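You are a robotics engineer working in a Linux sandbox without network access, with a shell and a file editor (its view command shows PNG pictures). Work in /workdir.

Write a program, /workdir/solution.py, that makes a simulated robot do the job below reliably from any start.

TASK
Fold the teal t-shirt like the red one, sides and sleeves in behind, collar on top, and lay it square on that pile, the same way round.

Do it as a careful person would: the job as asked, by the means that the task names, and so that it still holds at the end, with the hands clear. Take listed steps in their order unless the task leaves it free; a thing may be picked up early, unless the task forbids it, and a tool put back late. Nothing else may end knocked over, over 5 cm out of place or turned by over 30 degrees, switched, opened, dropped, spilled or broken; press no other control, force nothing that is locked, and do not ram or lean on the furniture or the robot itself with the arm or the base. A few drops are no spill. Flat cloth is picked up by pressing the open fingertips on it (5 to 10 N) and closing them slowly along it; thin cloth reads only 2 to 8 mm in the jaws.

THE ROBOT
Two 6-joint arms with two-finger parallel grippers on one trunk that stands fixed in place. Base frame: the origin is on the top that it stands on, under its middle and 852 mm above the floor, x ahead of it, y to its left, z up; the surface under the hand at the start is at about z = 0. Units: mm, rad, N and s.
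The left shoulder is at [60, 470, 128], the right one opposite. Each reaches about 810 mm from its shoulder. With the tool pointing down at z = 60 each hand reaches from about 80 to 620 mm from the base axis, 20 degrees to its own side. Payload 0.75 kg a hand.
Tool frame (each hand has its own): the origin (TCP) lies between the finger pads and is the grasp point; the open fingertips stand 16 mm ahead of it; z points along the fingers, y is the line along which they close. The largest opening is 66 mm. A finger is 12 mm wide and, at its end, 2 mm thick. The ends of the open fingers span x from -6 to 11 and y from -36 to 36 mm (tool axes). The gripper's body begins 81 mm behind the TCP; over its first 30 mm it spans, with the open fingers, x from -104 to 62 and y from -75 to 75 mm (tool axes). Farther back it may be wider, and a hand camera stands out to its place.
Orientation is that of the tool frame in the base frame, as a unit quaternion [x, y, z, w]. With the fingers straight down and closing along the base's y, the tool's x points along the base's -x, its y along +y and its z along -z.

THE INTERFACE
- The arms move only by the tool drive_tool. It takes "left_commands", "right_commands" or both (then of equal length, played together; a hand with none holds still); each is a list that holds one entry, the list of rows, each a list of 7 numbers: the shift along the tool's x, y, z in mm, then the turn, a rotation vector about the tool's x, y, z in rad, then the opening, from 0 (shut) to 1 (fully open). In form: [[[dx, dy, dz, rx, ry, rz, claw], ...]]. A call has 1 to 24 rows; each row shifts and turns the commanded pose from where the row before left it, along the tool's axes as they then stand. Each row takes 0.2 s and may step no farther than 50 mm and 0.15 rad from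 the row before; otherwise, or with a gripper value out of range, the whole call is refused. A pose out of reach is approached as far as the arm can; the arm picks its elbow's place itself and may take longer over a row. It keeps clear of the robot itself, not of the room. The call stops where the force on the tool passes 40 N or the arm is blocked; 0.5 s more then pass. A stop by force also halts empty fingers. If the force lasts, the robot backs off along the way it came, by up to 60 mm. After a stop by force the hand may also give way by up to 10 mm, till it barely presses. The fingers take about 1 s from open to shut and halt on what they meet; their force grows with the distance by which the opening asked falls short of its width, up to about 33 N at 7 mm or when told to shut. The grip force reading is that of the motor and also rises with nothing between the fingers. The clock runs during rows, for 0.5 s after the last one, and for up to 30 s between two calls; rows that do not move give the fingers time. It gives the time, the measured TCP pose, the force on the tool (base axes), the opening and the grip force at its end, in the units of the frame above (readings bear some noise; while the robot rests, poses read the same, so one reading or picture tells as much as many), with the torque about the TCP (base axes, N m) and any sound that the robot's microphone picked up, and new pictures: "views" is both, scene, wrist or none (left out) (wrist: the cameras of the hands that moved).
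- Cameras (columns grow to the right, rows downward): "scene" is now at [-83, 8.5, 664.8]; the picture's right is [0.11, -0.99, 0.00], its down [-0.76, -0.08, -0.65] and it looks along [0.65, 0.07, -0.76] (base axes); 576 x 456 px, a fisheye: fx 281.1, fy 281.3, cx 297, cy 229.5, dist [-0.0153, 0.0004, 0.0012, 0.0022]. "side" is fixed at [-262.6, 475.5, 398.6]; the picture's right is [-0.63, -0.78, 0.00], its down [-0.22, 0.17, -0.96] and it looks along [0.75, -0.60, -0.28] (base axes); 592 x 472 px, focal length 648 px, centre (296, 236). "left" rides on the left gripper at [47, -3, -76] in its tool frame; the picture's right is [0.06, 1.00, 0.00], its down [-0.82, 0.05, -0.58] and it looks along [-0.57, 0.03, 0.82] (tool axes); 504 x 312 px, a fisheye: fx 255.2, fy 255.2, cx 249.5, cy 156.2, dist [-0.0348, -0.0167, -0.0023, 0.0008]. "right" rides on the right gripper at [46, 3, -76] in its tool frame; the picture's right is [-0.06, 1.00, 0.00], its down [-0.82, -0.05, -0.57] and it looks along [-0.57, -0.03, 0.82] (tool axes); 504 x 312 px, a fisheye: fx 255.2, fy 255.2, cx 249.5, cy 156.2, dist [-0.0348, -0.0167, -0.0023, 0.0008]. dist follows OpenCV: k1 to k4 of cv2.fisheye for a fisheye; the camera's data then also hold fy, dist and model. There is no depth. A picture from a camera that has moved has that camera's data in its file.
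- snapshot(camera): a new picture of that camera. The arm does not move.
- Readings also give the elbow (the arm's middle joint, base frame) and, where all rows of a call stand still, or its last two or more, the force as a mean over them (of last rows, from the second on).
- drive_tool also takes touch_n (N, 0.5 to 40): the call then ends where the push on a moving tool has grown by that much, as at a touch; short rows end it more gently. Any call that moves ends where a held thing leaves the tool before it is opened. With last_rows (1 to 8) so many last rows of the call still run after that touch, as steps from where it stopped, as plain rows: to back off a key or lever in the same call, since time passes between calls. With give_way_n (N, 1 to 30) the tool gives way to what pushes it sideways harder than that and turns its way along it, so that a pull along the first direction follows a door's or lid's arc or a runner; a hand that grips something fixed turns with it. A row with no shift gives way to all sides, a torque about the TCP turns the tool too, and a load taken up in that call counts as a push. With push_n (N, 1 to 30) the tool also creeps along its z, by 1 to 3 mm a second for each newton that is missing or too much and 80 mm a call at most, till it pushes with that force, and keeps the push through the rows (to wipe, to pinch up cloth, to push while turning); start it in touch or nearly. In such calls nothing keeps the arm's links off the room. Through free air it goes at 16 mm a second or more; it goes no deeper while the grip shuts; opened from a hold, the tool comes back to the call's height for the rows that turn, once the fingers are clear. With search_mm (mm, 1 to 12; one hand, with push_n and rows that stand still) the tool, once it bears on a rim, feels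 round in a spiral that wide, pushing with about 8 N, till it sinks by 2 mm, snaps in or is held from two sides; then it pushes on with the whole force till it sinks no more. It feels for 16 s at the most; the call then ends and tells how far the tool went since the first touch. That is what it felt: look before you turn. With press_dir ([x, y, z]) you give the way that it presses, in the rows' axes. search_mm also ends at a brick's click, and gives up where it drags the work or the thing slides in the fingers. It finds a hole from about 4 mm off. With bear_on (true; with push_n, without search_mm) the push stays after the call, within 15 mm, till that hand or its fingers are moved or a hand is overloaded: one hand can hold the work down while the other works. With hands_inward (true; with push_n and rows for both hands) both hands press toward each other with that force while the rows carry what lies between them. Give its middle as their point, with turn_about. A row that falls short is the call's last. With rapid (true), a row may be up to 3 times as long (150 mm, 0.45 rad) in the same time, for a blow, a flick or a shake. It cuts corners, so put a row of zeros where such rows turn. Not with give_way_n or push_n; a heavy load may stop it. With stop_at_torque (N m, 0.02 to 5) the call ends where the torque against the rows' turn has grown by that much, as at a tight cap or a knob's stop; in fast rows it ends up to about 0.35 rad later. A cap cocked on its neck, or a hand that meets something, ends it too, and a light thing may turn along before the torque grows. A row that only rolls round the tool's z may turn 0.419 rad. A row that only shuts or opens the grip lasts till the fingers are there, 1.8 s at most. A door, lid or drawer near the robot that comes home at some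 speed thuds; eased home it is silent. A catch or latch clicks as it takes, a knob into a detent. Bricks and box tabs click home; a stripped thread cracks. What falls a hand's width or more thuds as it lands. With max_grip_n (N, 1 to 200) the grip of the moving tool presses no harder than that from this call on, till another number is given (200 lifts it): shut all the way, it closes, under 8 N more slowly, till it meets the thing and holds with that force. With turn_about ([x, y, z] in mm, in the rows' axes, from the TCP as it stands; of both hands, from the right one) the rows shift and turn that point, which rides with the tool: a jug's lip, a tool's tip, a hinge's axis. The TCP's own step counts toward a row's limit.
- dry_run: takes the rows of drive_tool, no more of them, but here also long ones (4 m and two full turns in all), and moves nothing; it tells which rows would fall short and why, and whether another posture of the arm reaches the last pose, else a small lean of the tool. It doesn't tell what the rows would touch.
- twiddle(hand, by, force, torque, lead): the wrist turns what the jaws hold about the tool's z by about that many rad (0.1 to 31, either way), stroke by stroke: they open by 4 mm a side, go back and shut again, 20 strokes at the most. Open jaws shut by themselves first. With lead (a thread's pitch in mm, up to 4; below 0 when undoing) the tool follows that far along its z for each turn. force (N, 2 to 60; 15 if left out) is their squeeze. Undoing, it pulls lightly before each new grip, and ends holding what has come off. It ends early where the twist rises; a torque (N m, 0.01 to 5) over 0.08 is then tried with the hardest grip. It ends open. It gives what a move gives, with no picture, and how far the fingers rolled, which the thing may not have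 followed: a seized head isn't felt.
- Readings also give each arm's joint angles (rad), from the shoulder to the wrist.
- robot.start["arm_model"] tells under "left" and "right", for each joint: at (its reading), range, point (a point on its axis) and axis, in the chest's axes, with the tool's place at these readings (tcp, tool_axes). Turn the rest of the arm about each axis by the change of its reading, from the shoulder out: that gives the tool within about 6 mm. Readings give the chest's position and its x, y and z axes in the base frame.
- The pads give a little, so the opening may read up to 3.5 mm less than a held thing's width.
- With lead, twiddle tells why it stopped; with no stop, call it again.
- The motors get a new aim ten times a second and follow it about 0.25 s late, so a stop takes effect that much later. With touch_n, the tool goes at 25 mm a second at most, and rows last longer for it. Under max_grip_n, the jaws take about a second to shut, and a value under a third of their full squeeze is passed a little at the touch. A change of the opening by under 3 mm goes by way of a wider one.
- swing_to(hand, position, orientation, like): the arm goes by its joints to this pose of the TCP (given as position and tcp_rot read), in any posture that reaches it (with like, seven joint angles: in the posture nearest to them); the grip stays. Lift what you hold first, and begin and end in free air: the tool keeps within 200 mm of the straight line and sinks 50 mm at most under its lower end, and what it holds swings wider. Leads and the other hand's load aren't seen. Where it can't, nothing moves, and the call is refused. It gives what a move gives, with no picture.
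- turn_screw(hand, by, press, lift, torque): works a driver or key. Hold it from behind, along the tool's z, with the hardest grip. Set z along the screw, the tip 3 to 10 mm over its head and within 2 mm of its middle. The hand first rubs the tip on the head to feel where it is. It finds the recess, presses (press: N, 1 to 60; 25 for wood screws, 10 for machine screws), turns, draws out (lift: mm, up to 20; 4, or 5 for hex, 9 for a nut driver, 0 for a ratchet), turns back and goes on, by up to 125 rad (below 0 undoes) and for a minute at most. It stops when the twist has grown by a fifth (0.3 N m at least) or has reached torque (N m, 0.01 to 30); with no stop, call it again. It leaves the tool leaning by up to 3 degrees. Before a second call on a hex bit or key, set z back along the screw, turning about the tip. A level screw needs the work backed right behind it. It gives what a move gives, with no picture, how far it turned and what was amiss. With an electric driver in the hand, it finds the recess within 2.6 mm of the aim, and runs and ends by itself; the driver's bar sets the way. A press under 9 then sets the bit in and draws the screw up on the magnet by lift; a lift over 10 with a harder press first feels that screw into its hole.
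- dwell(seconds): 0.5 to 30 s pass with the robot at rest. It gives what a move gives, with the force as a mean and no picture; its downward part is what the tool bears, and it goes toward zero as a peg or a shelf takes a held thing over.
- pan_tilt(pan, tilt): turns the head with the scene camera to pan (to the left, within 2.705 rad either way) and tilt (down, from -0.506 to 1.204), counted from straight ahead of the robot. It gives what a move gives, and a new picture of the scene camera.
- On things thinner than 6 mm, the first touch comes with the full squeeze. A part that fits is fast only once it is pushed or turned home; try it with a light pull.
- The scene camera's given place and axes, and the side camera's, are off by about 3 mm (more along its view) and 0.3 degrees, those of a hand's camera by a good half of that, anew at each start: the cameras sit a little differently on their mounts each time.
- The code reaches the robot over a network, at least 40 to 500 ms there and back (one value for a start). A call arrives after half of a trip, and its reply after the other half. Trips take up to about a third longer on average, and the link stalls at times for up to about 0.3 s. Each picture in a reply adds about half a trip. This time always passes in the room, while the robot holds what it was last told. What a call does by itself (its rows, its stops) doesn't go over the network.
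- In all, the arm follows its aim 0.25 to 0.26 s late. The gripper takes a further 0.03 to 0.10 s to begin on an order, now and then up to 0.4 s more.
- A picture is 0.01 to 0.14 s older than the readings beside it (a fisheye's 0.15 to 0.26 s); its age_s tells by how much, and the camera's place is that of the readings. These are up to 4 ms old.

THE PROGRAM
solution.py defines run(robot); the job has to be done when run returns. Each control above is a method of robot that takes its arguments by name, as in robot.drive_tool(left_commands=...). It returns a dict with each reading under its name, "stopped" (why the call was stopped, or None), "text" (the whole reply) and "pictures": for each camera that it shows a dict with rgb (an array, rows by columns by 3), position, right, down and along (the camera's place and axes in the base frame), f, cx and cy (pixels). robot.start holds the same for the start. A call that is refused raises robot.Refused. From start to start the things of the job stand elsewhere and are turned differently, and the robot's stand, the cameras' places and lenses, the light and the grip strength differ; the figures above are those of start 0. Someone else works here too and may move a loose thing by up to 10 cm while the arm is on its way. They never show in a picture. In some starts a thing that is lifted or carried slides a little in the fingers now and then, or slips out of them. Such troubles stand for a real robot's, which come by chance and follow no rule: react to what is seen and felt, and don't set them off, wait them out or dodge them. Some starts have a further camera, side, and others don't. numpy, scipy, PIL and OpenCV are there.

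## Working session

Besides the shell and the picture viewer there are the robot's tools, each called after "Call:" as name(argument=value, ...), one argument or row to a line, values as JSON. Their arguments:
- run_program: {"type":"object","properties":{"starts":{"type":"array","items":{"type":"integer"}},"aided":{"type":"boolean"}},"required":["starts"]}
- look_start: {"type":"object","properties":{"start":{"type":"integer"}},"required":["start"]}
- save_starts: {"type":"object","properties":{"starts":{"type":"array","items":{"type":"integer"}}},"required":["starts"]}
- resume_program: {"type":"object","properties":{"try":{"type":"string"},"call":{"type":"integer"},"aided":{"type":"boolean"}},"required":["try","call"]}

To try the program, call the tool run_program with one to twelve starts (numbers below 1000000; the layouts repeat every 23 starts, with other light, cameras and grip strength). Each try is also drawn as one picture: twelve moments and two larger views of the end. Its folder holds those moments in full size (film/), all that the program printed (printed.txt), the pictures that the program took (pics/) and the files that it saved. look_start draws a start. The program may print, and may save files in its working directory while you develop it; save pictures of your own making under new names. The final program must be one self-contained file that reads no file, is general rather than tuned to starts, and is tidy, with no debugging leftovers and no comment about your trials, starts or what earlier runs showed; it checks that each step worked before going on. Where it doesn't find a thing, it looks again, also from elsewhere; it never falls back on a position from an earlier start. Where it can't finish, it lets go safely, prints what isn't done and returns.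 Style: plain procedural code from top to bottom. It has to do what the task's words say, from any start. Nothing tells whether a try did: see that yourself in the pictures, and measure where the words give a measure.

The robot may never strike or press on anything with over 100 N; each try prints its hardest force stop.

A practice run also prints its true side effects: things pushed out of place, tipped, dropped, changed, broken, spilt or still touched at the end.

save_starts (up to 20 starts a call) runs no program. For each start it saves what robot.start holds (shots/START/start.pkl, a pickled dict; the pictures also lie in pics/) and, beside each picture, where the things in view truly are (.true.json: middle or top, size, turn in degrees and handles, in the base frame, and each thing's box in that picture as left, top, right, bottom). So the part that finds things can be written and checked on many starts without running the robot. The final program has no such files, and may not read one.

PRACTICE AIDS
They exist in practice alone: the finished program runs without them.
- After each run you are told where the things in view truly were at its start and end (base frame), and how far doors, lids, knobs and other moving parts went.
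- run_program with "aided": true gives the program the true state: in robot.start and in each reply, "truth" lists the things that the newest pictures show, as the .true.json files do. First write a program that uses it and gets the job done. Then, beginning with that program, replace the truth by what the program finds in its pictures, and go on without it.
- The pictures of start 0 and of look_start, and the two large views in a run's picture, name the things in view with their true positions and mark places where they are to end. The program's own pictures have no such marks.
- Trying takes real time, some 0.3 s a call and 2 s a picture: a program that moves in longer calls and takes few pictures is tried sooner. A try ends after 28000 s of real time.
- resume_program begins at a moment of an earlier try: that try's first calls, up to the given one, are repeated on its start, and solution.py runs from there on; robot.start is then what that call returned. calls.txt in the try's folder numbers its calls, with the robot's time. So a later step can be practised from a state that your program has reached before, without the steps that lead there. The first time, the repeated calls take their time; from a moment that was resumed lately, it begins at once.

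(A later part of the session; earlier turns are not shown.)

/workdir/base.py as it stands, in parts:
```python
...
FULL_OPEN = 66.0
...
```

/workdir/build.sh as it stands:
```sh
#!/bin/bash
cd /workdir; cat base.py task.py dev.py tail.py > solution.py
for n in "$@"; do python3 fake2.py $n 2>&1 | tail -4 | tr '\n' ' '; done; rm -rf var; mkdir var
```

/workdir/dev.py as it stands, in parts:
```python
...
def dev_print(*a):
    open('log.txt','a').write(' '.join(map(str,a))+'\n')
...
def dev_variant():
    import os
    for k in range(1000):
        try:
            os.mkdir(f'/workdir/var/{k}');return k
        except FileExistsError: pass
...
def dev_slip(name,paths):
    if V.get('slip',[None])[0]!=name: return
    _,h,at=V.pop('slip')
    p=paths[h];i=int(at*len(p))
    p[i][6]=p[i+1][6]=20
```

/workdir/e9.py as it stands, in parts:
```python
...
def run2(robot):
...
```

```bash
cd /workdir && sed -n 470,920p solution.py
```

```text
    return folded_shape(hull, toward(rough + wrap(heading(corners[1] - corners[0]) - rough, np.pi / 2)))


def spot(lie, along, across):
    """The place on a shirt that lies so far up from the middle of its hem and so far to the left."""
    return lie["hem"] + lie["up"] * along + left_of(lie["up"]) * across


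def edge_at(along, side):
    """How far the shirt reaches from its centre line, to the left (1) or right (-1)."""
    return crossing(shirt["shape"], np.array([along, 0.0]), np.array([0.0, side]))


def measure_shirt(outline):
    """Finds the spread-out shirt's hem and direction from its line of symmetry."""
    middle, tree = middle_of(outline), cKDTree(outline)
    offset = outline[::6] - middle
    ways = [toward(angle) for angle in np.radians(np.arange(-90, 90, 0.5))]
    up = ways[np.argmin([tree.query(middle + 2 * np.outer(offset @ way, way) - offset)[0].mean() for way in ways])]
    if offset[np.argmax(np.abs(offset @ left_of(up)))] @ up < 0:
        up = -up
    hem = middle - up * crossing(outline, middle, -up, 30)
    shape = (outline - hem) @ axes_of(up).T
    cuff = (shape[shape[:, 1].argmax(), 0] + shape[shape[:, 1].argmin(), 0]) / 2
    shirt.update(hem=hem, up=up, shape=shape, landmarks=shape[::8], length=shape[:, 0].max(),
                 stations={"hem": 22.0, "cuff": cuff - 18})


def landmark_misses(guess, tree):
    return tree.query(guess[:2] + shirt["landmarks"] @ axes_of(toward(guess[2])))[0]


def follow_shirt(outline):
    """Finds the shirt again by the part of its outline that no fold has changed."""
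    tree = cKDTree(outline)
    by_middle = outline.mean(axis=0) - shirt["shape"].mean(axis=0) @ axes_of(shirt["up"])
    fits = [least_squares(landmark_misses, np.r_[hem, heading(shirt["up"]) + turn], x_scale=[1, 1, 0.004],
                          loss="soft_l1", f_scale=3.0, max_nfev=40, args=(tree,))
            for hem in (shirt["hem"], by_middle) for turn in (0.0, -0.3, 0.3)]
    best = fits[np.argmin([fit.cost for fit in fits])]
    if np.median(best.fun) > 10:
        raise Mishap("the shirt is crumpled")
    shape = (outline - best.x[:2]) @ axes_of(toward(best.x[2])).T
    shirt.update(hem=best.x[:2], up=toward(best.x[2]), shape=shape, landmarks=shape[::8])


def pile_gap(points):
    pile = seen["pile"]
    offset = np.abs((points - pile["middle"]) @ axes_of(pile["up"]).T) - [pile["length"] / 2, pile["width"] / 2]
    return offset.max(axis=-1).min()


def size_miss(packet):
    return max(abs(packet[measure] - seen["pile"][measure]) for measure in ("width", "length"))


def edge_misses(packet):
    """How far the packet's far, left, near and right edges lie outside those of the pile."""
    pile = seen["pile"]
    directions = np.vstack([axes_of(pile["up"]), -axes_of(pile["up"])])
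    return (packet["outline"] @ directions.T).max(axis=0) - (pile["outline"] @ directions.T).max(axis=0)


def park(robot):
    """Takes both hands out of the way and returns the scene camera's picture."""
    reply = move(robot, {hand: [in_reach(hand, changed(hand, height=max(110, arms[hand]["pose"][2]))),
                                pose([320, 410 * SIDE[hand]], 230, -0.8 * SIDE[hand], 40)] for hand in HANDS},
                 views="scene")
    for hand in HANDS:
        if arms[hand]["unsure"]:
            aim_as_read(hand)
            arms[hand]["unsure"] = False
    return reply["pictures"]["scene"]


def look(robot, low, high):
    """Returns the teal shirt's outline and notes the pile; turns the head if either is not to be seen."""
    camera = park(robot)
    for pan, tilt in HEAD_POSITIONS[1:]:
        outline = outline_of(teal_view(camera, low, high))
        covered = outline is not None and "pile" in seen and pile_gap(outline) < 0
        pile = follow_pile(camera) if covered else find_pile(camera)
        if outline is not None and pile is not None:
            seen.update(outline=outline, heights=(low, high), pile=pile)
            return outline
        camera = robot.pan_tilt(pan=pan, tilt=tilt)["pictures"]["scene"]
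    raise Trouble("the teal shirt or the pile is not to be seen")


def check_unmoved(camera):
    directions = np.array([toward(angle) for angle in np.arange(8) * np.pi / 4])
    if overhang(teal_view(camera, *seen["heights"]), seen["outline"], directions).max() > 8:
        raise Mishap("the shirt has been moved")
    if np.linalg.norm(follow_pile(camera)["middle"] - seen["pile"]["middle"]) > 8:
        raise Mishap("the pile has been moved")


# ---------------------------------------------------------------- handling cloth

def lowered(hand_pose, height, press=0.0):
    return np.r_[hand_pose[:2], height, hand_pose[3:7], press]


def edge_grip(edge, out, yaw, depth, tilt):
    """One finger depth in from the cloth's edge and one outside it, tilted so that the outer one is lower."""
    opening = depth + 12.0
    return {"pose": pose(edge + out * (opening / 2 - depth), 0, yaw, opening, -out * tilt), "out": out}


def release(robot, sweeps):
    """Opens the hands a little and wipes the pinched edges down flat, each by its sweep."""
    paths = {}
    for hand, sweep in sweeps.items():
        height = arms[hand]["pose"][2]
        paths[hand] = [in_reach(hand, changed(hand, sweep * part, height + rise, 24))
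                       for part, rise in ((0.2, 0), (0.9, 8), (1.0, 60))]
    move(robot, paths, step=15, grip=6)


def press_down(robot, poses, height):
    """Lowers the open hands to the height, and on till each one is felt to bear on the cloth."""
    above = {hand: [in_reach(hand, lowered(hand_pose, height + 85))] for hand, hand_pose in poses.items()}
    check_unmoved(move(robot, above, views="scene")["pictures"]["scene"])
    move(robot, {hand: [lowered(hand_pose, height + 27)] for hand, hand_pose in poses.items()}, step=25)
    free = list(poses)
    for goal in height - 4.0 * np.arange(4):
        reply = move(robot, {hand: [lowered(poses[hand], goal, 6)] for hand in free}, step=9, rest=1)
        free = [hand for hand in free if fingertips(hand)[2] - goal < 3.5 or reply[hand + "_contact_force"][2] < 9]
        if not free:
            return


def pinch(robot, grips, thickness, level=0.0):
    """Picks up edges: the inner finger pins the cloth while the outer one scoops the edge against it."""
    press_down(robot, {hand: grip["pose"] for hand, grip in grips.items()}, level + thickness - 4)
    move(robot, {hand: [changed(hand, grip["out"] * (2 - grip["pose"][6] / 2), fingertips(hand)[2] - 6, 0, 7)]
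                 for hand, grip in grips.items()}, grip=6, rest=1)
    move(robot, {hand: [changed(hand, height=level + 14)] for hand in grips}, step=22)
    if min(map(width, grips)) < EMPTY_JAWS:
        release(robot, {hand: grip["out"] * 25 for hand, grip in grips.items()})
        raise Mishap("the fingers have missed the cloth")


def swing_over(robot, grips, paths, sweeps, step):
    """Carries pinched edges along their paths and lets go; after an early slip it lays them back instead."""
    try:
        move(robot, paths, step=step, holding=True)
    except Mishap as mishap:
        print(f"Looking again: {mishap}.")
        done = progress(paths)
        if done < 0.6 * max(map(len, paths.values())):
            move(robot, {hand: path[done::-1] for hand, path in paths.items()}, step=step)
            sweeps = {hand: grip["out"] * 25 for hand, grip in grips.items()}
        else:
            move(robot, {hand: path[done:] for hand, path in paths.items()}, step=step)
    release(robot, sweeps)


def slide(robot, places, shift, turn, thickness):
    """Presses both hands on the cloth, and shifts and turns it about the point between them."""
    middle = (places["left"] + places["right"]) / 2
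    lean = max(0.0, 270 - np.linalg.norm(places["left"] - places["right"])) / 295  # keeps the grippers apart
    paths = {hand: [] for hand in HANDS}
    for hand in HANDS:
        for part in np.linspace(0, 1, 4 + int(6 * abs(turn))):
            place = middle + shift * part + turned(places[hand] - middle, turn * part) * (1 + 0.02 * part)
            yaw = turn * (part - 0.5) - SIDE[hand] * np.pi / 2
            paths[hand].append(in_reach(hand, pose(place, 0, yaw, 42, toward(yaw) * lean), limit=LONG_REACH))
    move(robot, {hand: [in_reach(hand, pose((arms[hand]["pose"][:2] + places[hand]) / 2, 130, -side * np.pi / 2, 42,
                                            (0, -side * lean)))] for hand, side in SIDE.items()})
    press_down(robot, {hand: path[0] for hand, path in paths.items()}, thickness - 4)
    move(robot, {hand: [lowered(stop, fingertips(hand)[2] - 4, 3) for stop in path]
                 + [in_reach(hand, lowered(path[-1], 60))] for hand, path in paths.items()}, step=16, turn=0.145)


# ---------------------------------------------------------------- bringing the shirt within reach

def shortfalls(lie, which):
    """By how many mm a lie of the shirt misses each need of a fold ("left", "right" or "half")."""
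    points = lie["hem"] + shirt["shape"][::15] @ axes_of(lie["up"])
    farthest, gap, skew = points[:, 0].max(), pile_gap(points), abs(heading(lie["up"]))
    if which == "half":
        return np.array([115 - lie["hem"][0], farthest - 560, 55 - gap, (skew - 0.2) * 200,
                         abs(lie["hem"][1]) - 60, abs(spot(lie, shirt["length"], 0)[1]) - 60])
    corner, cuff = (spot(lie, *shirt["edges"][part]) for part in ("hem", "cuff"))
    most_x, least_gap, most_skew = (595, 35, 0.35) if which == "right" else (545, 12, 0.15)
    landing = spot(lie, shirt["stations"]["cuff"], -SIDE[which] * 50)
    return np.array([distance_from(OTHER[which], corner) - 575, distance_from(which, cuff) - 565,
                     distance_from(which, landing) - 740,
                     120 - corner[0], 115 - lie["hem"][0], farthest - most_x, least_gap - gap, (skew - most_skew) * 200])


def best_lie(which):
    lies = [{"hem": np.array([x, y], float), "up": toward(angle)}
            for x in range(120, 200, 10) for y in range(-50, 200, 10) for angle in np.arange(-0.3, 0.31, 0.05)]
    costs = [np.maximum(shortfalls(lie, which) + 10, 0).sum()
             + 0.03 * sum(np.linalg.norm(spot(lie, end, 0) - spot(shirt, end, 0)) for end in (0, shirt["length"]))
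             for lie in lies]
    return lies[np.argmin(costs)]


def make_room(robot, which):
    """Slides the shirt to where the fold can be made, with the hands on its leading side. False if it lies well."""
    now = np.maximum(shortfalls(shirt, which), 0).sum()
    goal = best_lie(which)
    if now < np.maximum(shortfalls(goal, which), 0).sum() + (25 if shirt.get("slid for") == which else 8):
        return False
    corners = {(end, side): (along, side * part * edge_at(along, side)) for side in (1, -1)
               for end, along, part in (("hem", 55, 0.65), ("chest", shirt["stations"]["cuff"] + 20, 0.7))}
    pairs = [{"left": corners["chest", 1], "right": corners["chest", -1]},
             {"left": corners["chest", 1], "right": corners["hem", 1]},
             {"left": corners["hem", -1], "right": corners["chest", -1]},
             {"left": corners["hem", 1], "right": corners["hem", -1]}]
    pairs = [pair for pair in pairs if np.linalg.norm(np.subtract(pair["left"], pair["right"])) > 190]
    centre = spot(shirt, shirt["length"] / 2, 0)
    leads = [min(unit(spot(shirt, *corner) - centre) @ (spot(goal, *corner) - spot(shirt, *corner))
                 for corner in pair.values()) for pair in pairs]
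    pair = pairs[np.argmax(leads)]
    between = np.mean(list(pair.values()), axis=0)
    slide(robot, {hand: spot(shirt, *pair[hand]) for hand in HANDS}, spot(goal, *between) - spot(shirt, *between),
          heading(goal["up"]) - heading(shirt["up"]), 4)
    shirt.update(goal, **{"slid for": which})
    return True


# ---------------------------------------------------------------- the steps

def calibrate(robot):
    """Learns where the hands truly are, by matching the shirt's outline in their cameras to the scene camera's."""
    outline = look(robot, 4, 4)
    x, y = np.clip(outline.mean(axis=0), [280, 0], [380, 80])
    tours = {"left": [((x, y + 230), 220, -1.57), ((x + 70, y + 200), 120, -0.3), ((x - 110, y + 170), 130, -2.3),
                      ((x + 10, 30), 170, -0.6), ((230, -40), 150, -2.0)],
             "right": [((230, 50), 150, 2.0), ((x + 10, -10), 170, 0.9), ((x - 90, y - 190), 140, 2.2),
                       ((x + 60, y - 330), 160, 1.3), ((x, y - 380), 240, 1.57)]}
    replies = [move(robot, {hand: [pose(*stop, FULL_OPEN)] for hand, stop in zip(tours, stops)}, rest=4, views="wrist")
               for stops in zip(*tours.values())]
    check_unmoved(park(robot))
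    fits = {hand: fit_offsets(hand, replies, outline) for hand in HANDS}
    if max(miss for _, miss in fits.values()) > 0.7:
        return False
    for hand in HANDS:
        arms[hand]["offsets"] = fits[hand][0]
    measure_shirt(outline)
    return True


def fold_side(robot, side, parts):
    """Lays the hem corner, the sleeve or both over onto the back, about lines as far apart as the pile is wide."""
    out, depth = left_of(shirt["up"]) * side, 22.0
    grips = {hand: edge_grip(spot(shirt, *shirt["edges"][part]), out, heading(shirt["up"]), depth, 0.07)
             for hand, part in parts.items()}
    shirt["landmarks"] = shirt["landmarks"][shirt["landmarks"][:, 1] * side < 60]
    pinch(robot, grips, 2)
    paths, apart = {hand: [] for hand in parts}, {"cuff": shirt["up"], "hem": -shirt["up"]}
    for hand, part in parts.items():
        radius = max(abs(shirt["edges"][part][1]) - depth - seen["pile"]["width"] / 2 - FOLD_ALLOWANCE, 5)
        for share in np.linspace(0, 1, 11):
            stop = changed(hand, -out * radius * (1 - np.cos(np.pi * share)),
                           13 + 0.75 * radius * np.sin(np.pi * share) + share * (2 if part == "cuff" else -2))
            stop[4:6] = stop[4:6] * (1 - share) - apart[part] * 0.1 * share
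            paths[hand].append(in_reach(hand, stop, limit=max(EASY_REACH, FULL_REACH - 100 * share)))
    swing_over(robot, grips, paths, {hand: apart[part] * 8 - out * 40 for hand, part in parts.items()}, 22)


def fold_in_half(robot):
    """Takes the shoulders by their outer edges and lays them on the hem, rolling the hands to turn the collar over."""
    up, neck = shirt["up"], crossing(seen["outline"], shirt["hem"], shirt["up"], 10)
    along, depth = neck - 28, 25.0
    apart = edge_at(along - 8, 1) + edge_at(along - 8, -1) - 2 * depth
    tilt = max(0.25, (175 - apart) / 210)  # keeps the grippers' bodies clear of each other
    grips = {}
    for hand, side in SIDE.items():
        grips[hand] = edge_grip(spot(shirt, along, side * edge_at(along - 8, side)), left_of(up) * side, heading(up),
                                depth, tilt)
        grips[hand]["pose"] = in_reach(hand, grips[hand]["pose"], up, LONG_REACH)
    pinch(robot, grips, 7)
    pull, radius = max(0, 150 - shirt["hem"][0]), along - neck / 2 + 1
    paths = {hand: [] for hand in HANDS}
    for hand, side in SIDE.items():
        out, first_lean = left_of(up) * side, up * (arms[hand]["pose"][4:6] @ up)
        for share in np.linspace(0, 1, 17):
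            shift = up * (pull - radius * (1 - np.cos(np.pi * share))) + out * 3 * min(1, 4 * share)
            height = 14 + 0.5 * radius * np.sin(np.pi * share) + 11 * share
            inward = np.interp(share, [0, 0.25, 0.6, 0.9], [tilt, 0.65, 0.65, max(tilt, 0.4)])
            stop = pose(fingertips(hand)[:2] + shift, height, heading(up) - side * 3.05 * min(1, share / 0.85), 0,
                        first_lean * max(0, 1 - 3 * share) - out * inward)
            paths[hand].append(in_reach(hand, stop))
    swing_over(robot, grips, paths, {hand: grip["out"] * (depth + 8) for hand, grip in grips.items()}, 28)


def fold(robot):
    """Makes the next fold that is still wanting: right side, left side, collar onto hem."""
    outline = look(robot, 4, 8)
    if np.ptp(outline @ shirt["up"]) < 0.7 * shirt["length"]:
        packet = find_packet(outline)
        if size_miss(packet) > 60:
            raise Trouble("the folded shirt is far from the size of the pile")
        return True
    follow_shirt(outline)
    for hand in ("right", "left"):
        side = SIDE[hand]
        shirt["edges"] = {part: (along, side * edge_at(along, side)) for part, along in shirt["stations"].items()}
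        outside = [part for part in ("cuff", "hem") if side * shirt["edges"][part][1] > seen["pile"]["width"] / 2 + 25]
        if outside:
            if not make_room(robot, hand):
                fold_side(robot, side, dict(zip((hand, OTHER[hand]), outside)))
            return False
    if not make_room(robot, "half"):
        fold_in_half(robot)
    return False


def ramp():
    """Middle and heading from which the packet can be drawn onto the pile, as nearly along its diagonal as may be."""
    pile = seen["pile"]
    diagonal = heading(pile["up"]) + np.arctan2(pile["width"], pile["length"])
    for bend in sorted(np.arange(-0.6, 1.3, 0.05), key=abs):
        middle = pile["middle"] + 290 * toward(diagonal + bend)
        if max(distance_from(hand, middle) for hand in HANDS) < 665 and 250 < middle[0] < 460:
            return middle, heading(pile["up"]) + 1.6 * bend
    raise Trouble("there is no room beside the pile")


def turn_round(robot, packet):
    """Turns the packet on the table by up to a quarter turn and slides it toward the ramp. False if it lies there."""
    goal, angle = ramp()
    turn = wrap(angle - heading(packet["up"]))
    if abs(turn) < 0.17 and np.linalg.norm(goal - packet["middle"]) < 25:
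        return False
    if abs(turn) > 1.9:
        turn, goal = turn / 2, np.array([330.0, max(packet["middle"][1], goal[1], 20)])
    slide(robot, {hand: packet["middle"] + 68 * toward((SIDE[hand] * np.pi - turn * 1.05) / 2) for hand in HANDS},
          goal - packet["middle"], turn * 1.05, 12)
    return True


def draw_onto_pile(robot, packet, level):
    """Lifts the leading corner and tows the packet, which follows like a trailer with its axle behind the middle."""
    hand, pile, depth = "right", seen["pile"], 32.0
    diagonals = np.array([unit(np.array([along * pile["length"], across * pile["width"]]) @ axes_of(packet["up"]))
                          for along in (1, -1) for across in (1, -1)])
    shift = pile["middle"] - packet["middle"]
    out = diagonals[np.argmax(diagonals @ shift)]
    last_out = turned(out, heading(pile["up"]) - heading(packet["up"]))
    corner = crossing(packet["outline"], packet["middle"], out, 5)
    from_shoulder = pile["middle"] + last_out * corner - arms[hand]["shoulder"][:2]
    yaw = 1 + wrap(heading(out) + np.copysign(np.pi / 2, from_shoulder @ left_of(last_out)) - 1)
    pinch(robot, {hand: edge_grip(packet["middle"] + out * corner, out, yaw, depth, 0.04 if level else 0.2)}, 9, level)

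    axle, drawbar, last_way = packet["middle"] - out * TOW_AXLE, TOW_AXLE + corner - depth, turned(last_out, -TOW_SKEW)
    travel = packet["middle"] + shift + last_out * (corner - depth + TOW_STRETCH) - last_way * drawbar - axle
    if level:
        travel = unit(out + last_way) * (travel @ unit(out + last_way))
    distance = np.linalg.norm(travel)
    track = CubicHermiteSpline([0, 1], [axle, axle + travel], [out * distance * 0.8, last_way * distance * 1.2])
    path = [changed(hand, height=level + 30)]
    for share in np.linspace(0, 1, 4 + int(distance / 18))[1:]:
        way = unit(track(share, 1))
        height = min(70 + level + 1.5 * share * distance, TOW_HEIGHT, 70 + 1.5 * (1 - share) * distance)
        place = track(share) + way * (drawbar - 0.25 * (height - 62))
        path.append(in_reach(hand, pose(place, height, yaw + wrap(heading(way) - heading(out)), 0)))
    path.append(lowered(path[-1], PILE_TOP + 13))
    move(robot, {hand: path}, step=22, holding=True, rest=1)
    release(robot, {hand: last_out * 10})


def stack(robot):
    """Makes the next move that brings the packet square onto the pile."""
    outline = look(robot, 8, 23)
    if pile_gap(outline) > -25:
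        packet = find_packet(outline)
        if not turn_round(robot, packet):
            draw_onto_pile(robot, packet, 0.0)
        return False
    packet = find_packet(look(robot, PILE_TOP + 8, PILE_TOP + 25))
    pile = seen["pile"]
    if np.abs(edge_misses(packet)).max() > 20 and np.linalg.norm(packet["middle"] - pile["middle"]) > 14:
        draw_onto_pile(robot, packet, PILE_TOP)
        return False
    if max(np.abs(edge_misses(packet)).max(), size_miss(packet)) > TOLERANCE or packet["up"] @ pile["up"] < 0.96:
        raise Trouble("it lies on the pile, but does not match its edges")
    return True


def let_go(robot):
    """Lays down whatever the hands hold and opens them."""
    holders = [hand for hand in HANDS if arms[hand]["pose"][6] < 10 and width(hand) > EMPTY_JAWS]
    if holders:
        move(robot, {hand: [changed(hand, height=25 + PILE_TOP * (pile_gap(fingertips(hand)[:2]) < 30))]
                     for hand in holders}, step=20)
        release(robot, {hand: np.zeros(2) for hand in holders})


def carry_out(robot, step):
    """Repeats a step till it finds nothing left to do."""
    for _ in range(ROUNDS):
        try:
            if step(robot):
                return
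        except Mishap as mishap:
            print(f"Looking again: {mishap}.")
            let_go(robot)
    raise Trouble("it has not come right after several goes")


def give_up(robot):
    try:
        let_go(robot)
        park(robot)
    except (Trouble, robot.Refused) as trouble:
        print(f"The hands are opened where they stand: {trouble}.")
        robot.drive_tool(**{hand + "_commands": [[[0, 0, 0, 0, 0, 0, 1]]] for hand in HANDS})


def run(robot):
    set_up(robot)
    wanting = "the teal shirt is neither folded nor on the pile"
    try:
        robot.pan_tilt(pan=HEAD_POSITIONS[0][0], tilt=HEAD_POSITIONS[0][1])
        carry_out(robot, calibrate)
        carry_out(robot, fold)
        wanting = "the teal shirt does not lie neatly on the pile"
        carry_out(robot, stack)
        print("Done: the teal shirt lies folded on the pile.")
    except (Trouble, robot.Refused) as trouble:
        print(f"Not done: {wanting} ({trouble}).")
        give_up(robot)
```

```bash
cd /workdir && cat dev.py tail.py && grep -n '# DEV$' base.py task.py && cat judge.py && cat stages.py && ls runs | tail -30
```

```text
import pickle, inspect
DEVLOG=[]
def dev_log(reply,paths):
    tag='/'.join(f.function for f in inspect.stack(0)[2:4][::-1])
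    s=f"{reply['clock']:.0f} {tag}"
    rec={'tag':tag,'clock':reply['clock']}
    for h in paths:
        a=arms[h]
        s+=f" | {h[0]} {a['pose'][:3].round().astype(int)} e{(fingertips(h)-a['pose'][:3]).round().astype(int)} F{np.round(reply[h+'_contact_force']).astype(int)} w{reply[h+'_width']}"
        rec[h]=(a['angles']-a['offsets'][:6],np.array(reply[h+'_joint angles'])[JOINTS],a['pose'])
    DEVLOG.append(rec)
    open('log.txt','a').write(s+' '+str(reply['stopped'] or '')+''.join(l for l in reply['text'].split('\n') if 'short' in l or 'leant' in l)+'\n')
    pickle.dump(DEVLOG,open('devlog.pkl','wb'))
def dev_snap(robot,*names):
    for n in names:
        try: robot.snapshot(camera=n)
        except Exception as e: pass
def dev_save(name,**kw):
    a={h:{k:(v if k!='reply' else {x:y for x,y in v.items() if x!='pictures'}) for k,v in arms[h].items()} for h in HANDS}
    pickle.dump((a,seen,kw),open(name+'.pkl','wb'))
    open('log.txt','a').write(f"SAVED {name} at {arms['left']['reply']['clock']}\n")
def dev_load(path):
    a,s,kw=pickle.load(open(path,'rb'));arms.update(a);seen.update(s);return kw
def dev_print(*a):
    open('log.txt','a').write(' '.join(map(str,a))+'\n')
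def dev_truth():
    for t in arms['left']['reply'].get('truth',[]):
        if 'teal' in t['name']: dev_print('TRUTH',t)
np.set_printoptions(precision=2,suppress=True,legacy='1.25')
def dev_variant():
    import os
    for k in range(1000):
        try:
            os.mkdir(f'/workdir/var/{k}');return k
        except FileExistsError: pass
def dev_offset():
    o=V.pop('off',None)
    return np.zeros(2) if o is None else np.array(o)@axes_of(seen['pile']['up'])
def dev_slip(name,paths):
    if V.get('slip',[None])[0]!=name: return
    _,h,at=V.pop('slip')
    p=paths[h];i=int(at*len(p))
    p[i][6]=p[i+1][6]=20

V={};run2=run
def run(robot):
    k=dev_variant()%12
    V.update(hem=6,cuff=7,cs=28,cd=25,co=3,cf=-1,ch=[.48,.56][k%2],gd=32,H=150,ov=11,axle=24)
    dev_print('VAR',k,V);print(k)
    try: run2(robot)
    except Exception as e:
        import traceback;dev_print(traceback.format_exc());print(repr(e)[:80])
base.py:227:        dev_log(reply, paths)  # DEV
task.py:143:    dev_print("follow", best.x, np.median(best.fun))  # DEV
task.py:188:            seen["scene"] = camera; dev_truth()  # DEV
task.py:196:    dev_print("unmoved", overhang(teal_view(camera, *seen["heights"]), seen["outline"], directions).max(), follow_pile(camera)["middle"] - seen["pile"]["middle"])  # DEV
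task.py:311:    dev_print("room", which, now, goal, np.maximum(shortfalls(goal, which), 0).sum())  # DEV
task.py:326:    dev_print("pair", pair, leads)  # DEV
task.py:347:    dev_print(fits)  # DEV
task.py:371:    dev_slip("side", paths)  # DEV
task.py:377:    dev_save("s1")  # DEV
task.py:380:    dev_print("strip", neck, [(round(edge_at(s, 1)), round(edge_at(s, -1))) for s in (20, 100, 190, 280, 345)])  # DEV
task.py:400:    dev_slip("half", paths)  # DEV
task.py:409:        dev_save("s2", pk=packet); dev_snap(robot, "side")  # DEV
task.py:442:    dev_print("turn", packet["middle"], turn, goal)  # DEV
task.py:458:    shift = shift + dev_offset()  # DEV
task.py:479:    dev_slip("draw", {hand: path})  # DEV
task.py:490:            dev_save("s3", pk=packet)  # DEV
task.py:495:    dev_save("s4" if "s4" not in V else "s5", pk=packet, pile=pile); V["s4"] = 1; dev_snap(robot, "side", "right")  # DEV
task.py:496:    dev_print("misses", edge_misses(packet), packet["middle"] - pile["middle"], wrap(heading(packet["up"]) - heading(pile["up"])), packet["width"], packet["length"])  # DEV
task.py:522:            dev_print("Trouble", mishap)  # DEV
task.py:548:        dev_print("Trouble", trouble)  # DEV
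import sys,glob,json,numpy as np,cv2
from vis import load
from mont import mont
import solution_016 as S
ims=[]
for r in sys.argv[1:]:
  for d in sorted(glob.glob(f'runs/{r}_*')):
    n=int(d.split('start')[1]);T=json.load(open(f'shots/{n%23}/pics/000_scene.true.json'));T=T if isinstance(T,list) else T['things']
    R=[t for t in T if 'red' in t['name']][0];u=S.toward(np.radians(R['yaw']+90));c0=np.array(R['centre'][:2])
    cam=load(sorted(glob.glob(d+'/pics/*_scene.png'))[-1])
    for k in ('position','right','down','along'): cam[k]=np.array(cam[k])
    s=1.25;N=375;a,b=np.mgrid[0:N,0:N];al=(N/2-a)/s;le=(N/2-b)/s
    def warp(img,z):
        P=np.dstack([c0[0]+u[0]*al-u[1]*le,c0[1]+u[1]*al+u[0]*le,np.full_like(al,z)]);x,y=S.project(cam,P)
        return cv2.remap(img,x.astype(np.float32),y.astype(np.float32),cv2.INTER_CUBIC)
    im=warp(cam['rgb'],56);im=np.clip(im*(215/np.percentile(im[...,1],90)),0,255).astype(np.uint8)
    o=S.outline_of(S.teal_view(cam,48,66));L=(o-c0)@S.axes_of(u).T
    e=np.r_[L.max(0),-L.min(0)]-[99.5,90,99.5,90]
    (cx,cy),(w,h),ang=cv2.minAreaRect(L.astype(np.float32))
    if abs(ang)>45: w,h,ang=h,w,ang-90*np.sign(ang)
    for g,col in ((0,(255,255,255)),(25,(255,0,0)),(-25,(255,0,0))):
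        cv2.rectangle(im,(int(N/2-(90+g)*s),int(N/2-(99.5+g)*s)),(int(N/2+(90+g)*s),int(N/2+(99.5+g)*s)),col,1)
    cv2.putText(im,d[5:],(25,12),0,.45,(0,0,0));ims.append(im)
    print(d[5:],'edges far,left,near,right',e.round().astype(int),'size',round(w),'x',round(h),'turn',round(ang))
print(R)
mont(ims,'m1.png',4)
import sys,glob,pickle,os
from vis import *
import core
from mont import mont
def crop(c,z,half,s,cen=None):
    o=core.outline_of(core.top_view(c,core.teal_mask(c),z),2000)
    m=(o.min(0)+o.max(0))/2 if cen is None else cen
    im=ortho(c,z,x=(m[0]-half,m[0]+half),y=(m[1]-half,m[1]+half),s=s,grid=False)
    return np.clip(im*(210/np.percentile(im[...,1],90)),0,255).astype(np.uint8)[:int(2*half*s),:int(2*half*s)].copy()
def var(d):
    for l in open(d+'/log.txt'):
        if l.startswith('VAR'): return int(l.split()[1])
    return 0
def dirs(r): return sorted([d for d in glob.glob(f'runs/{r}_*') if os.path.isdir(d)],key=var)
S={'s0':(5,250),'s1':(7,220),'s2':(14,135),'s3':(14,145),'s4':(52,145),'s5':(52,145),'c0':(52,170),'c1':(52,170),'c2':(52,150)}
if __name__=='__main__':
    ims=[];names=sys.argv[2].split(',');D=dirs(sys.argv[1]);px=int(sys.argv[3]) if len(sys.argv)>3 else 250
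    for g in range(0,len(D),6):
      for n in names:
        z,half=S[n]
        for d in (D[g:g+6]+['']*6)[:6]:
            if os.path.exists(f'{d}/{n}.pkl'): 
                im=crop(pickle.load(open(f'{d}/{n}.pkl','rb'))[1]['scene'],z,half,px/2/half)
                cv2.putText(im,f'v{var(d)} '+d[9:],(3,12),0,.45,(0,0,0))
            else: im=np.zeros((px,px,3),np.uint8)
            ims.append(im)
    mont(ims,'m1.png',6)
014_start17
014_start18
014_start20
014_start21
014_start3
014_start8
015_start102
015_start103
015_start105
015_start108
015_start111
015_start112
015_start113
015_start12
015_start93
015_start95
015_start97
015_start98
016_start230
016_start232
016_start234
016_start237
016_start238
016_start239
016_start244
016_start245
016_start247
016_start248
016_start250
016_start252
```

```bash
cd /workdir && cat fake2.py | head -120; ls runs/* -d | wc -l; ls $(ls -d runs/* | tail -1)
```

```text
"""Offline run with ideal outlines instead of pictures."""
import sys,os,numpy as np,cv2,json
from fake import Robot
os.makedirs('/tmp/f',exist_ok=True);os.chdir('/tmp/f');open('log.txt','w')
G={};exec(compile(open('/workdir/solution.py').read(),'/workdir/solution.py','exec'),G)
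rf=G['rows_for'];G['_last']={}
def rows_for(h,p):
    o=rf(h,p);G['_last'][h]=o[1]['angles'];return o
G['rows_for']=rows_for;G['fit_offsets']=lambda *a:(np.zeros(9),0.2)
n=int(sys.argv[1]);T=json.load(open(f'/workdir/shots/{n}/pics/000_scene.true.json'));T=T if isinstance(T,list) else T['things']
t=[x for x in T if 'teal' in x['name']][0];hem=np.array(t['own_corners'])[:2,:2].mean(0);up=G['unit'](np.array(t['neck'][:2])-hem)
L=[(0,150),(232,151),(220,190),(301,238),(360,127),(395,50),(378,0)];S=[(0,87),(375,82),(395,50),(378,0)];m=lambda p:[(a,-b) for a,b in p[::-1]]
PK=[(150,0),(190,55),(190,90),(15,90),(0,50),(12,0)]
st={'o':hem,'u':up,'p':L+m(L)}
G['teal_view']=lambda *a:G['filled'](st['o']+np.array(st['p'],float)@G['axes_of'](st['u']))
def after(name,f):
    g=G[name]
    def w(*a,**k):
        r=g(*a,**k);f(*a);return r
    G[name]=w
def slid(r,pl,shift,turn,*a):
    c=(pl['left']+pl['right'])/2;turn/=1.04;st.update(o=c+shift+G['turned'](st['o']-c,turn),u=G['turned'](st['u'],turn))
after('slide',slid)
after('fold_side',lambda r,side,*a:st.update(p=(L if side<0 else S)+m(S)))
after('swing_over',lambda r,g,p,s,step:step==28 and st.update(p=PK+m(PK)))
after('draw_onto_pile',lambda *a:st.update(o=G['seen']['pile']['middle']+95*G['seen']['pile']['up'],u=-G['seen']['pile']['up']))
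from scipy.spatial import cKDTree
import inspect
def box(x,y,z):
    P=np.stack(np.meshgrid(*[np.linspace(a,b,int((b-a)/10)+2) for a,b in (x,y,z)]),-1).reshape(-1,3);return P
BODY=np.vstack([box((-104,62),(-40,40),(-111,-81)),box((-40,40),(-75,75),(-140,-81)),box((-116,-60),(-25,25),(-150,-100)),box((-10,10),(-36,36),(-81,16)),box((-35,35),(-35,35),(-235,-140))])
CL={}
def cloud(h,p,q):
    pl,ax=G['tool_frame'](p);w=p[:3]-216*ax[:,2];sh=G['arms'][h]['shoulder'];d=w-sh;D=np.linalg.norm(d)
    e=sh+d/2+G['unit'](np.array([0,0,1])-d*d[2]/D**2)*np.sqrt(max(303**2-D*D/4,0))
    u=G['unit'](w-e);a=G['unit'](np.cross(u,[0,0,1]));b=np.cross(u,a)
    F=np.array([e+(w-e)*t+35*(a*np.cos(f)+b*np.sin(f)) for t in np.linspace(0,1,20) for f in np.arange(8)*.785])
    return np.vstack([pl+BODY@ax.T,F])
tf=G['tracks_for']
def tracks_for(paths,*a):
    T=tf(paths,*a);tag='/'.join(f.function for f in inspect.stack(0)[2:6][::-1] if f.function not in('w','carry_out','run','fold','stack'))
    for i in range(len(next(iter(T.values())))):
        C=[cloud(h,T[h][i] if h in T else G['arms'][h]['pose'],0) for h in ('left','right')]
        d=cKDTree(C[0]).query(C[1],distance_upper_bound=80)[0].min();A=np.vstack(C)
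        if d<20 and len(sys.argv)>3:
            dd,ii=cKDTree(C[0]).query(C[1]);j=dd.argmin();print(tag,round(d),[(T[h][i] if h in T else G['arms'][h]['pose'])[:6].round(1).tolist() for h in ('left','right')],C[1][j].round(),[BODY[x].round() if x<len(BODY) else 'arm' for x in (ii[j],j)])
        for k,v in (('hand',d),('pole',np.hypot(A[:,0],A[:,1]).min()-35),('wall',640-A[:,0].max())):
            CL[k,tag]=min(CL.get((k,tag),999),v)
    return T
if len(sys.argv)>2:
    G['tracks_for']=tracks_for;R=np.random.default_rng(int(sys.argv[2])*100+n)
    st.update(o=st['o']+R.normal(size=2)*6,u=G['turned'](st['u'],R.normal()*.015))
    after('fold_side',lambda *a:st.update(o=st['o']+R.normal(size=2)*8,u=G['turned'](st['u'],R.normal()*.02)))
rb=Robot(n);rb.arms=G['arms'];rb.G=G;G['run'](rb);print('time',round(rb.t))

if CL: print(n,' '.join(f'{k[0]}:{k[1]}={v:.0f}' for k,v in CL.items() if v<25))
130
calls.txt
film
film.png
pics
printed.txt
solution.py
```

```bash
cd /workdir && cp task.py task_016.py && cp base.py base_016.py && python3 - <<'E'
s=open('dev.py').read()
s=s[:s.index('def dev_slip')]+'''def dev_slip(name,paths):
    if V.get('slip',[None])[0]!=name: return
    _,h,at=V.pop('slip')
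    p=paths[h];p[int(at*len(p))][6]=0.0123*FULL_OPEN;V['armed']=h
class DevRobot:
    def __init__(s,r): s.r=r
    def __getattr__(s,k): return getattr(s.r,k)
    def drive_tool(s,**k):
        h=V.get('armed');rows=k.get(f'{h}_commands',[[]])[0]
        hit=[i for i,r in enumerate(rows) if abs(r[6]-0.0123)<1e-6]
        if not hit: return s.r.drive_tool(**k)
        V.pop('armed');dev_print('INJECTED SLIP',h,hit)
        s.r.drive_tool(**{n:[v[0][:hit[0]+1]] for n,v in k.items() if 'commands' in n})
        r=s.r.drive_tool(views='scene',**{h+'_commands':[[[0,0,0,0,0,0,.35],[0,0,-18,0,0,0,.35],[0,0,-18,0,0,0,.35],[0,0,0,0,0,0,.35],[0,0,0,0,0,0,0]]]})
        r['stopped']='injected';return r
'''
open('dev.py','w').write(s)
open('tail.py','w').write('''
V={};run2=run
def run(robot):
    k=dev_variant()%12
    V.update([dict(slip=('half','left',.2)),dict(slip=('half','right',.4)),dict(slip=('half','left',.55)),dict(slip=('half','right',.75)),
      dict(slip=('draw','right',.15)),dict(slip=('draw','right',.4)),dict(slip=('draw','right',.6)),dict(slip=('draw','right',.8)),
      dict(slip=('side','right',.3)),dict(slip=('side','left',.6)),dict(off=[28,0]),dict(off=[0,-28])][k])
    dev_print('VAR',k,V);print(k,V)
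    try: run2(DevRobot(robot))
    except Exception as e:
        import traceback;dev_print(traceback.format_exc());print(repr(e)[:80])
''')
E
./build.sh; python3 -m py_compile solution.py && echo ok
```

```text
ok
```

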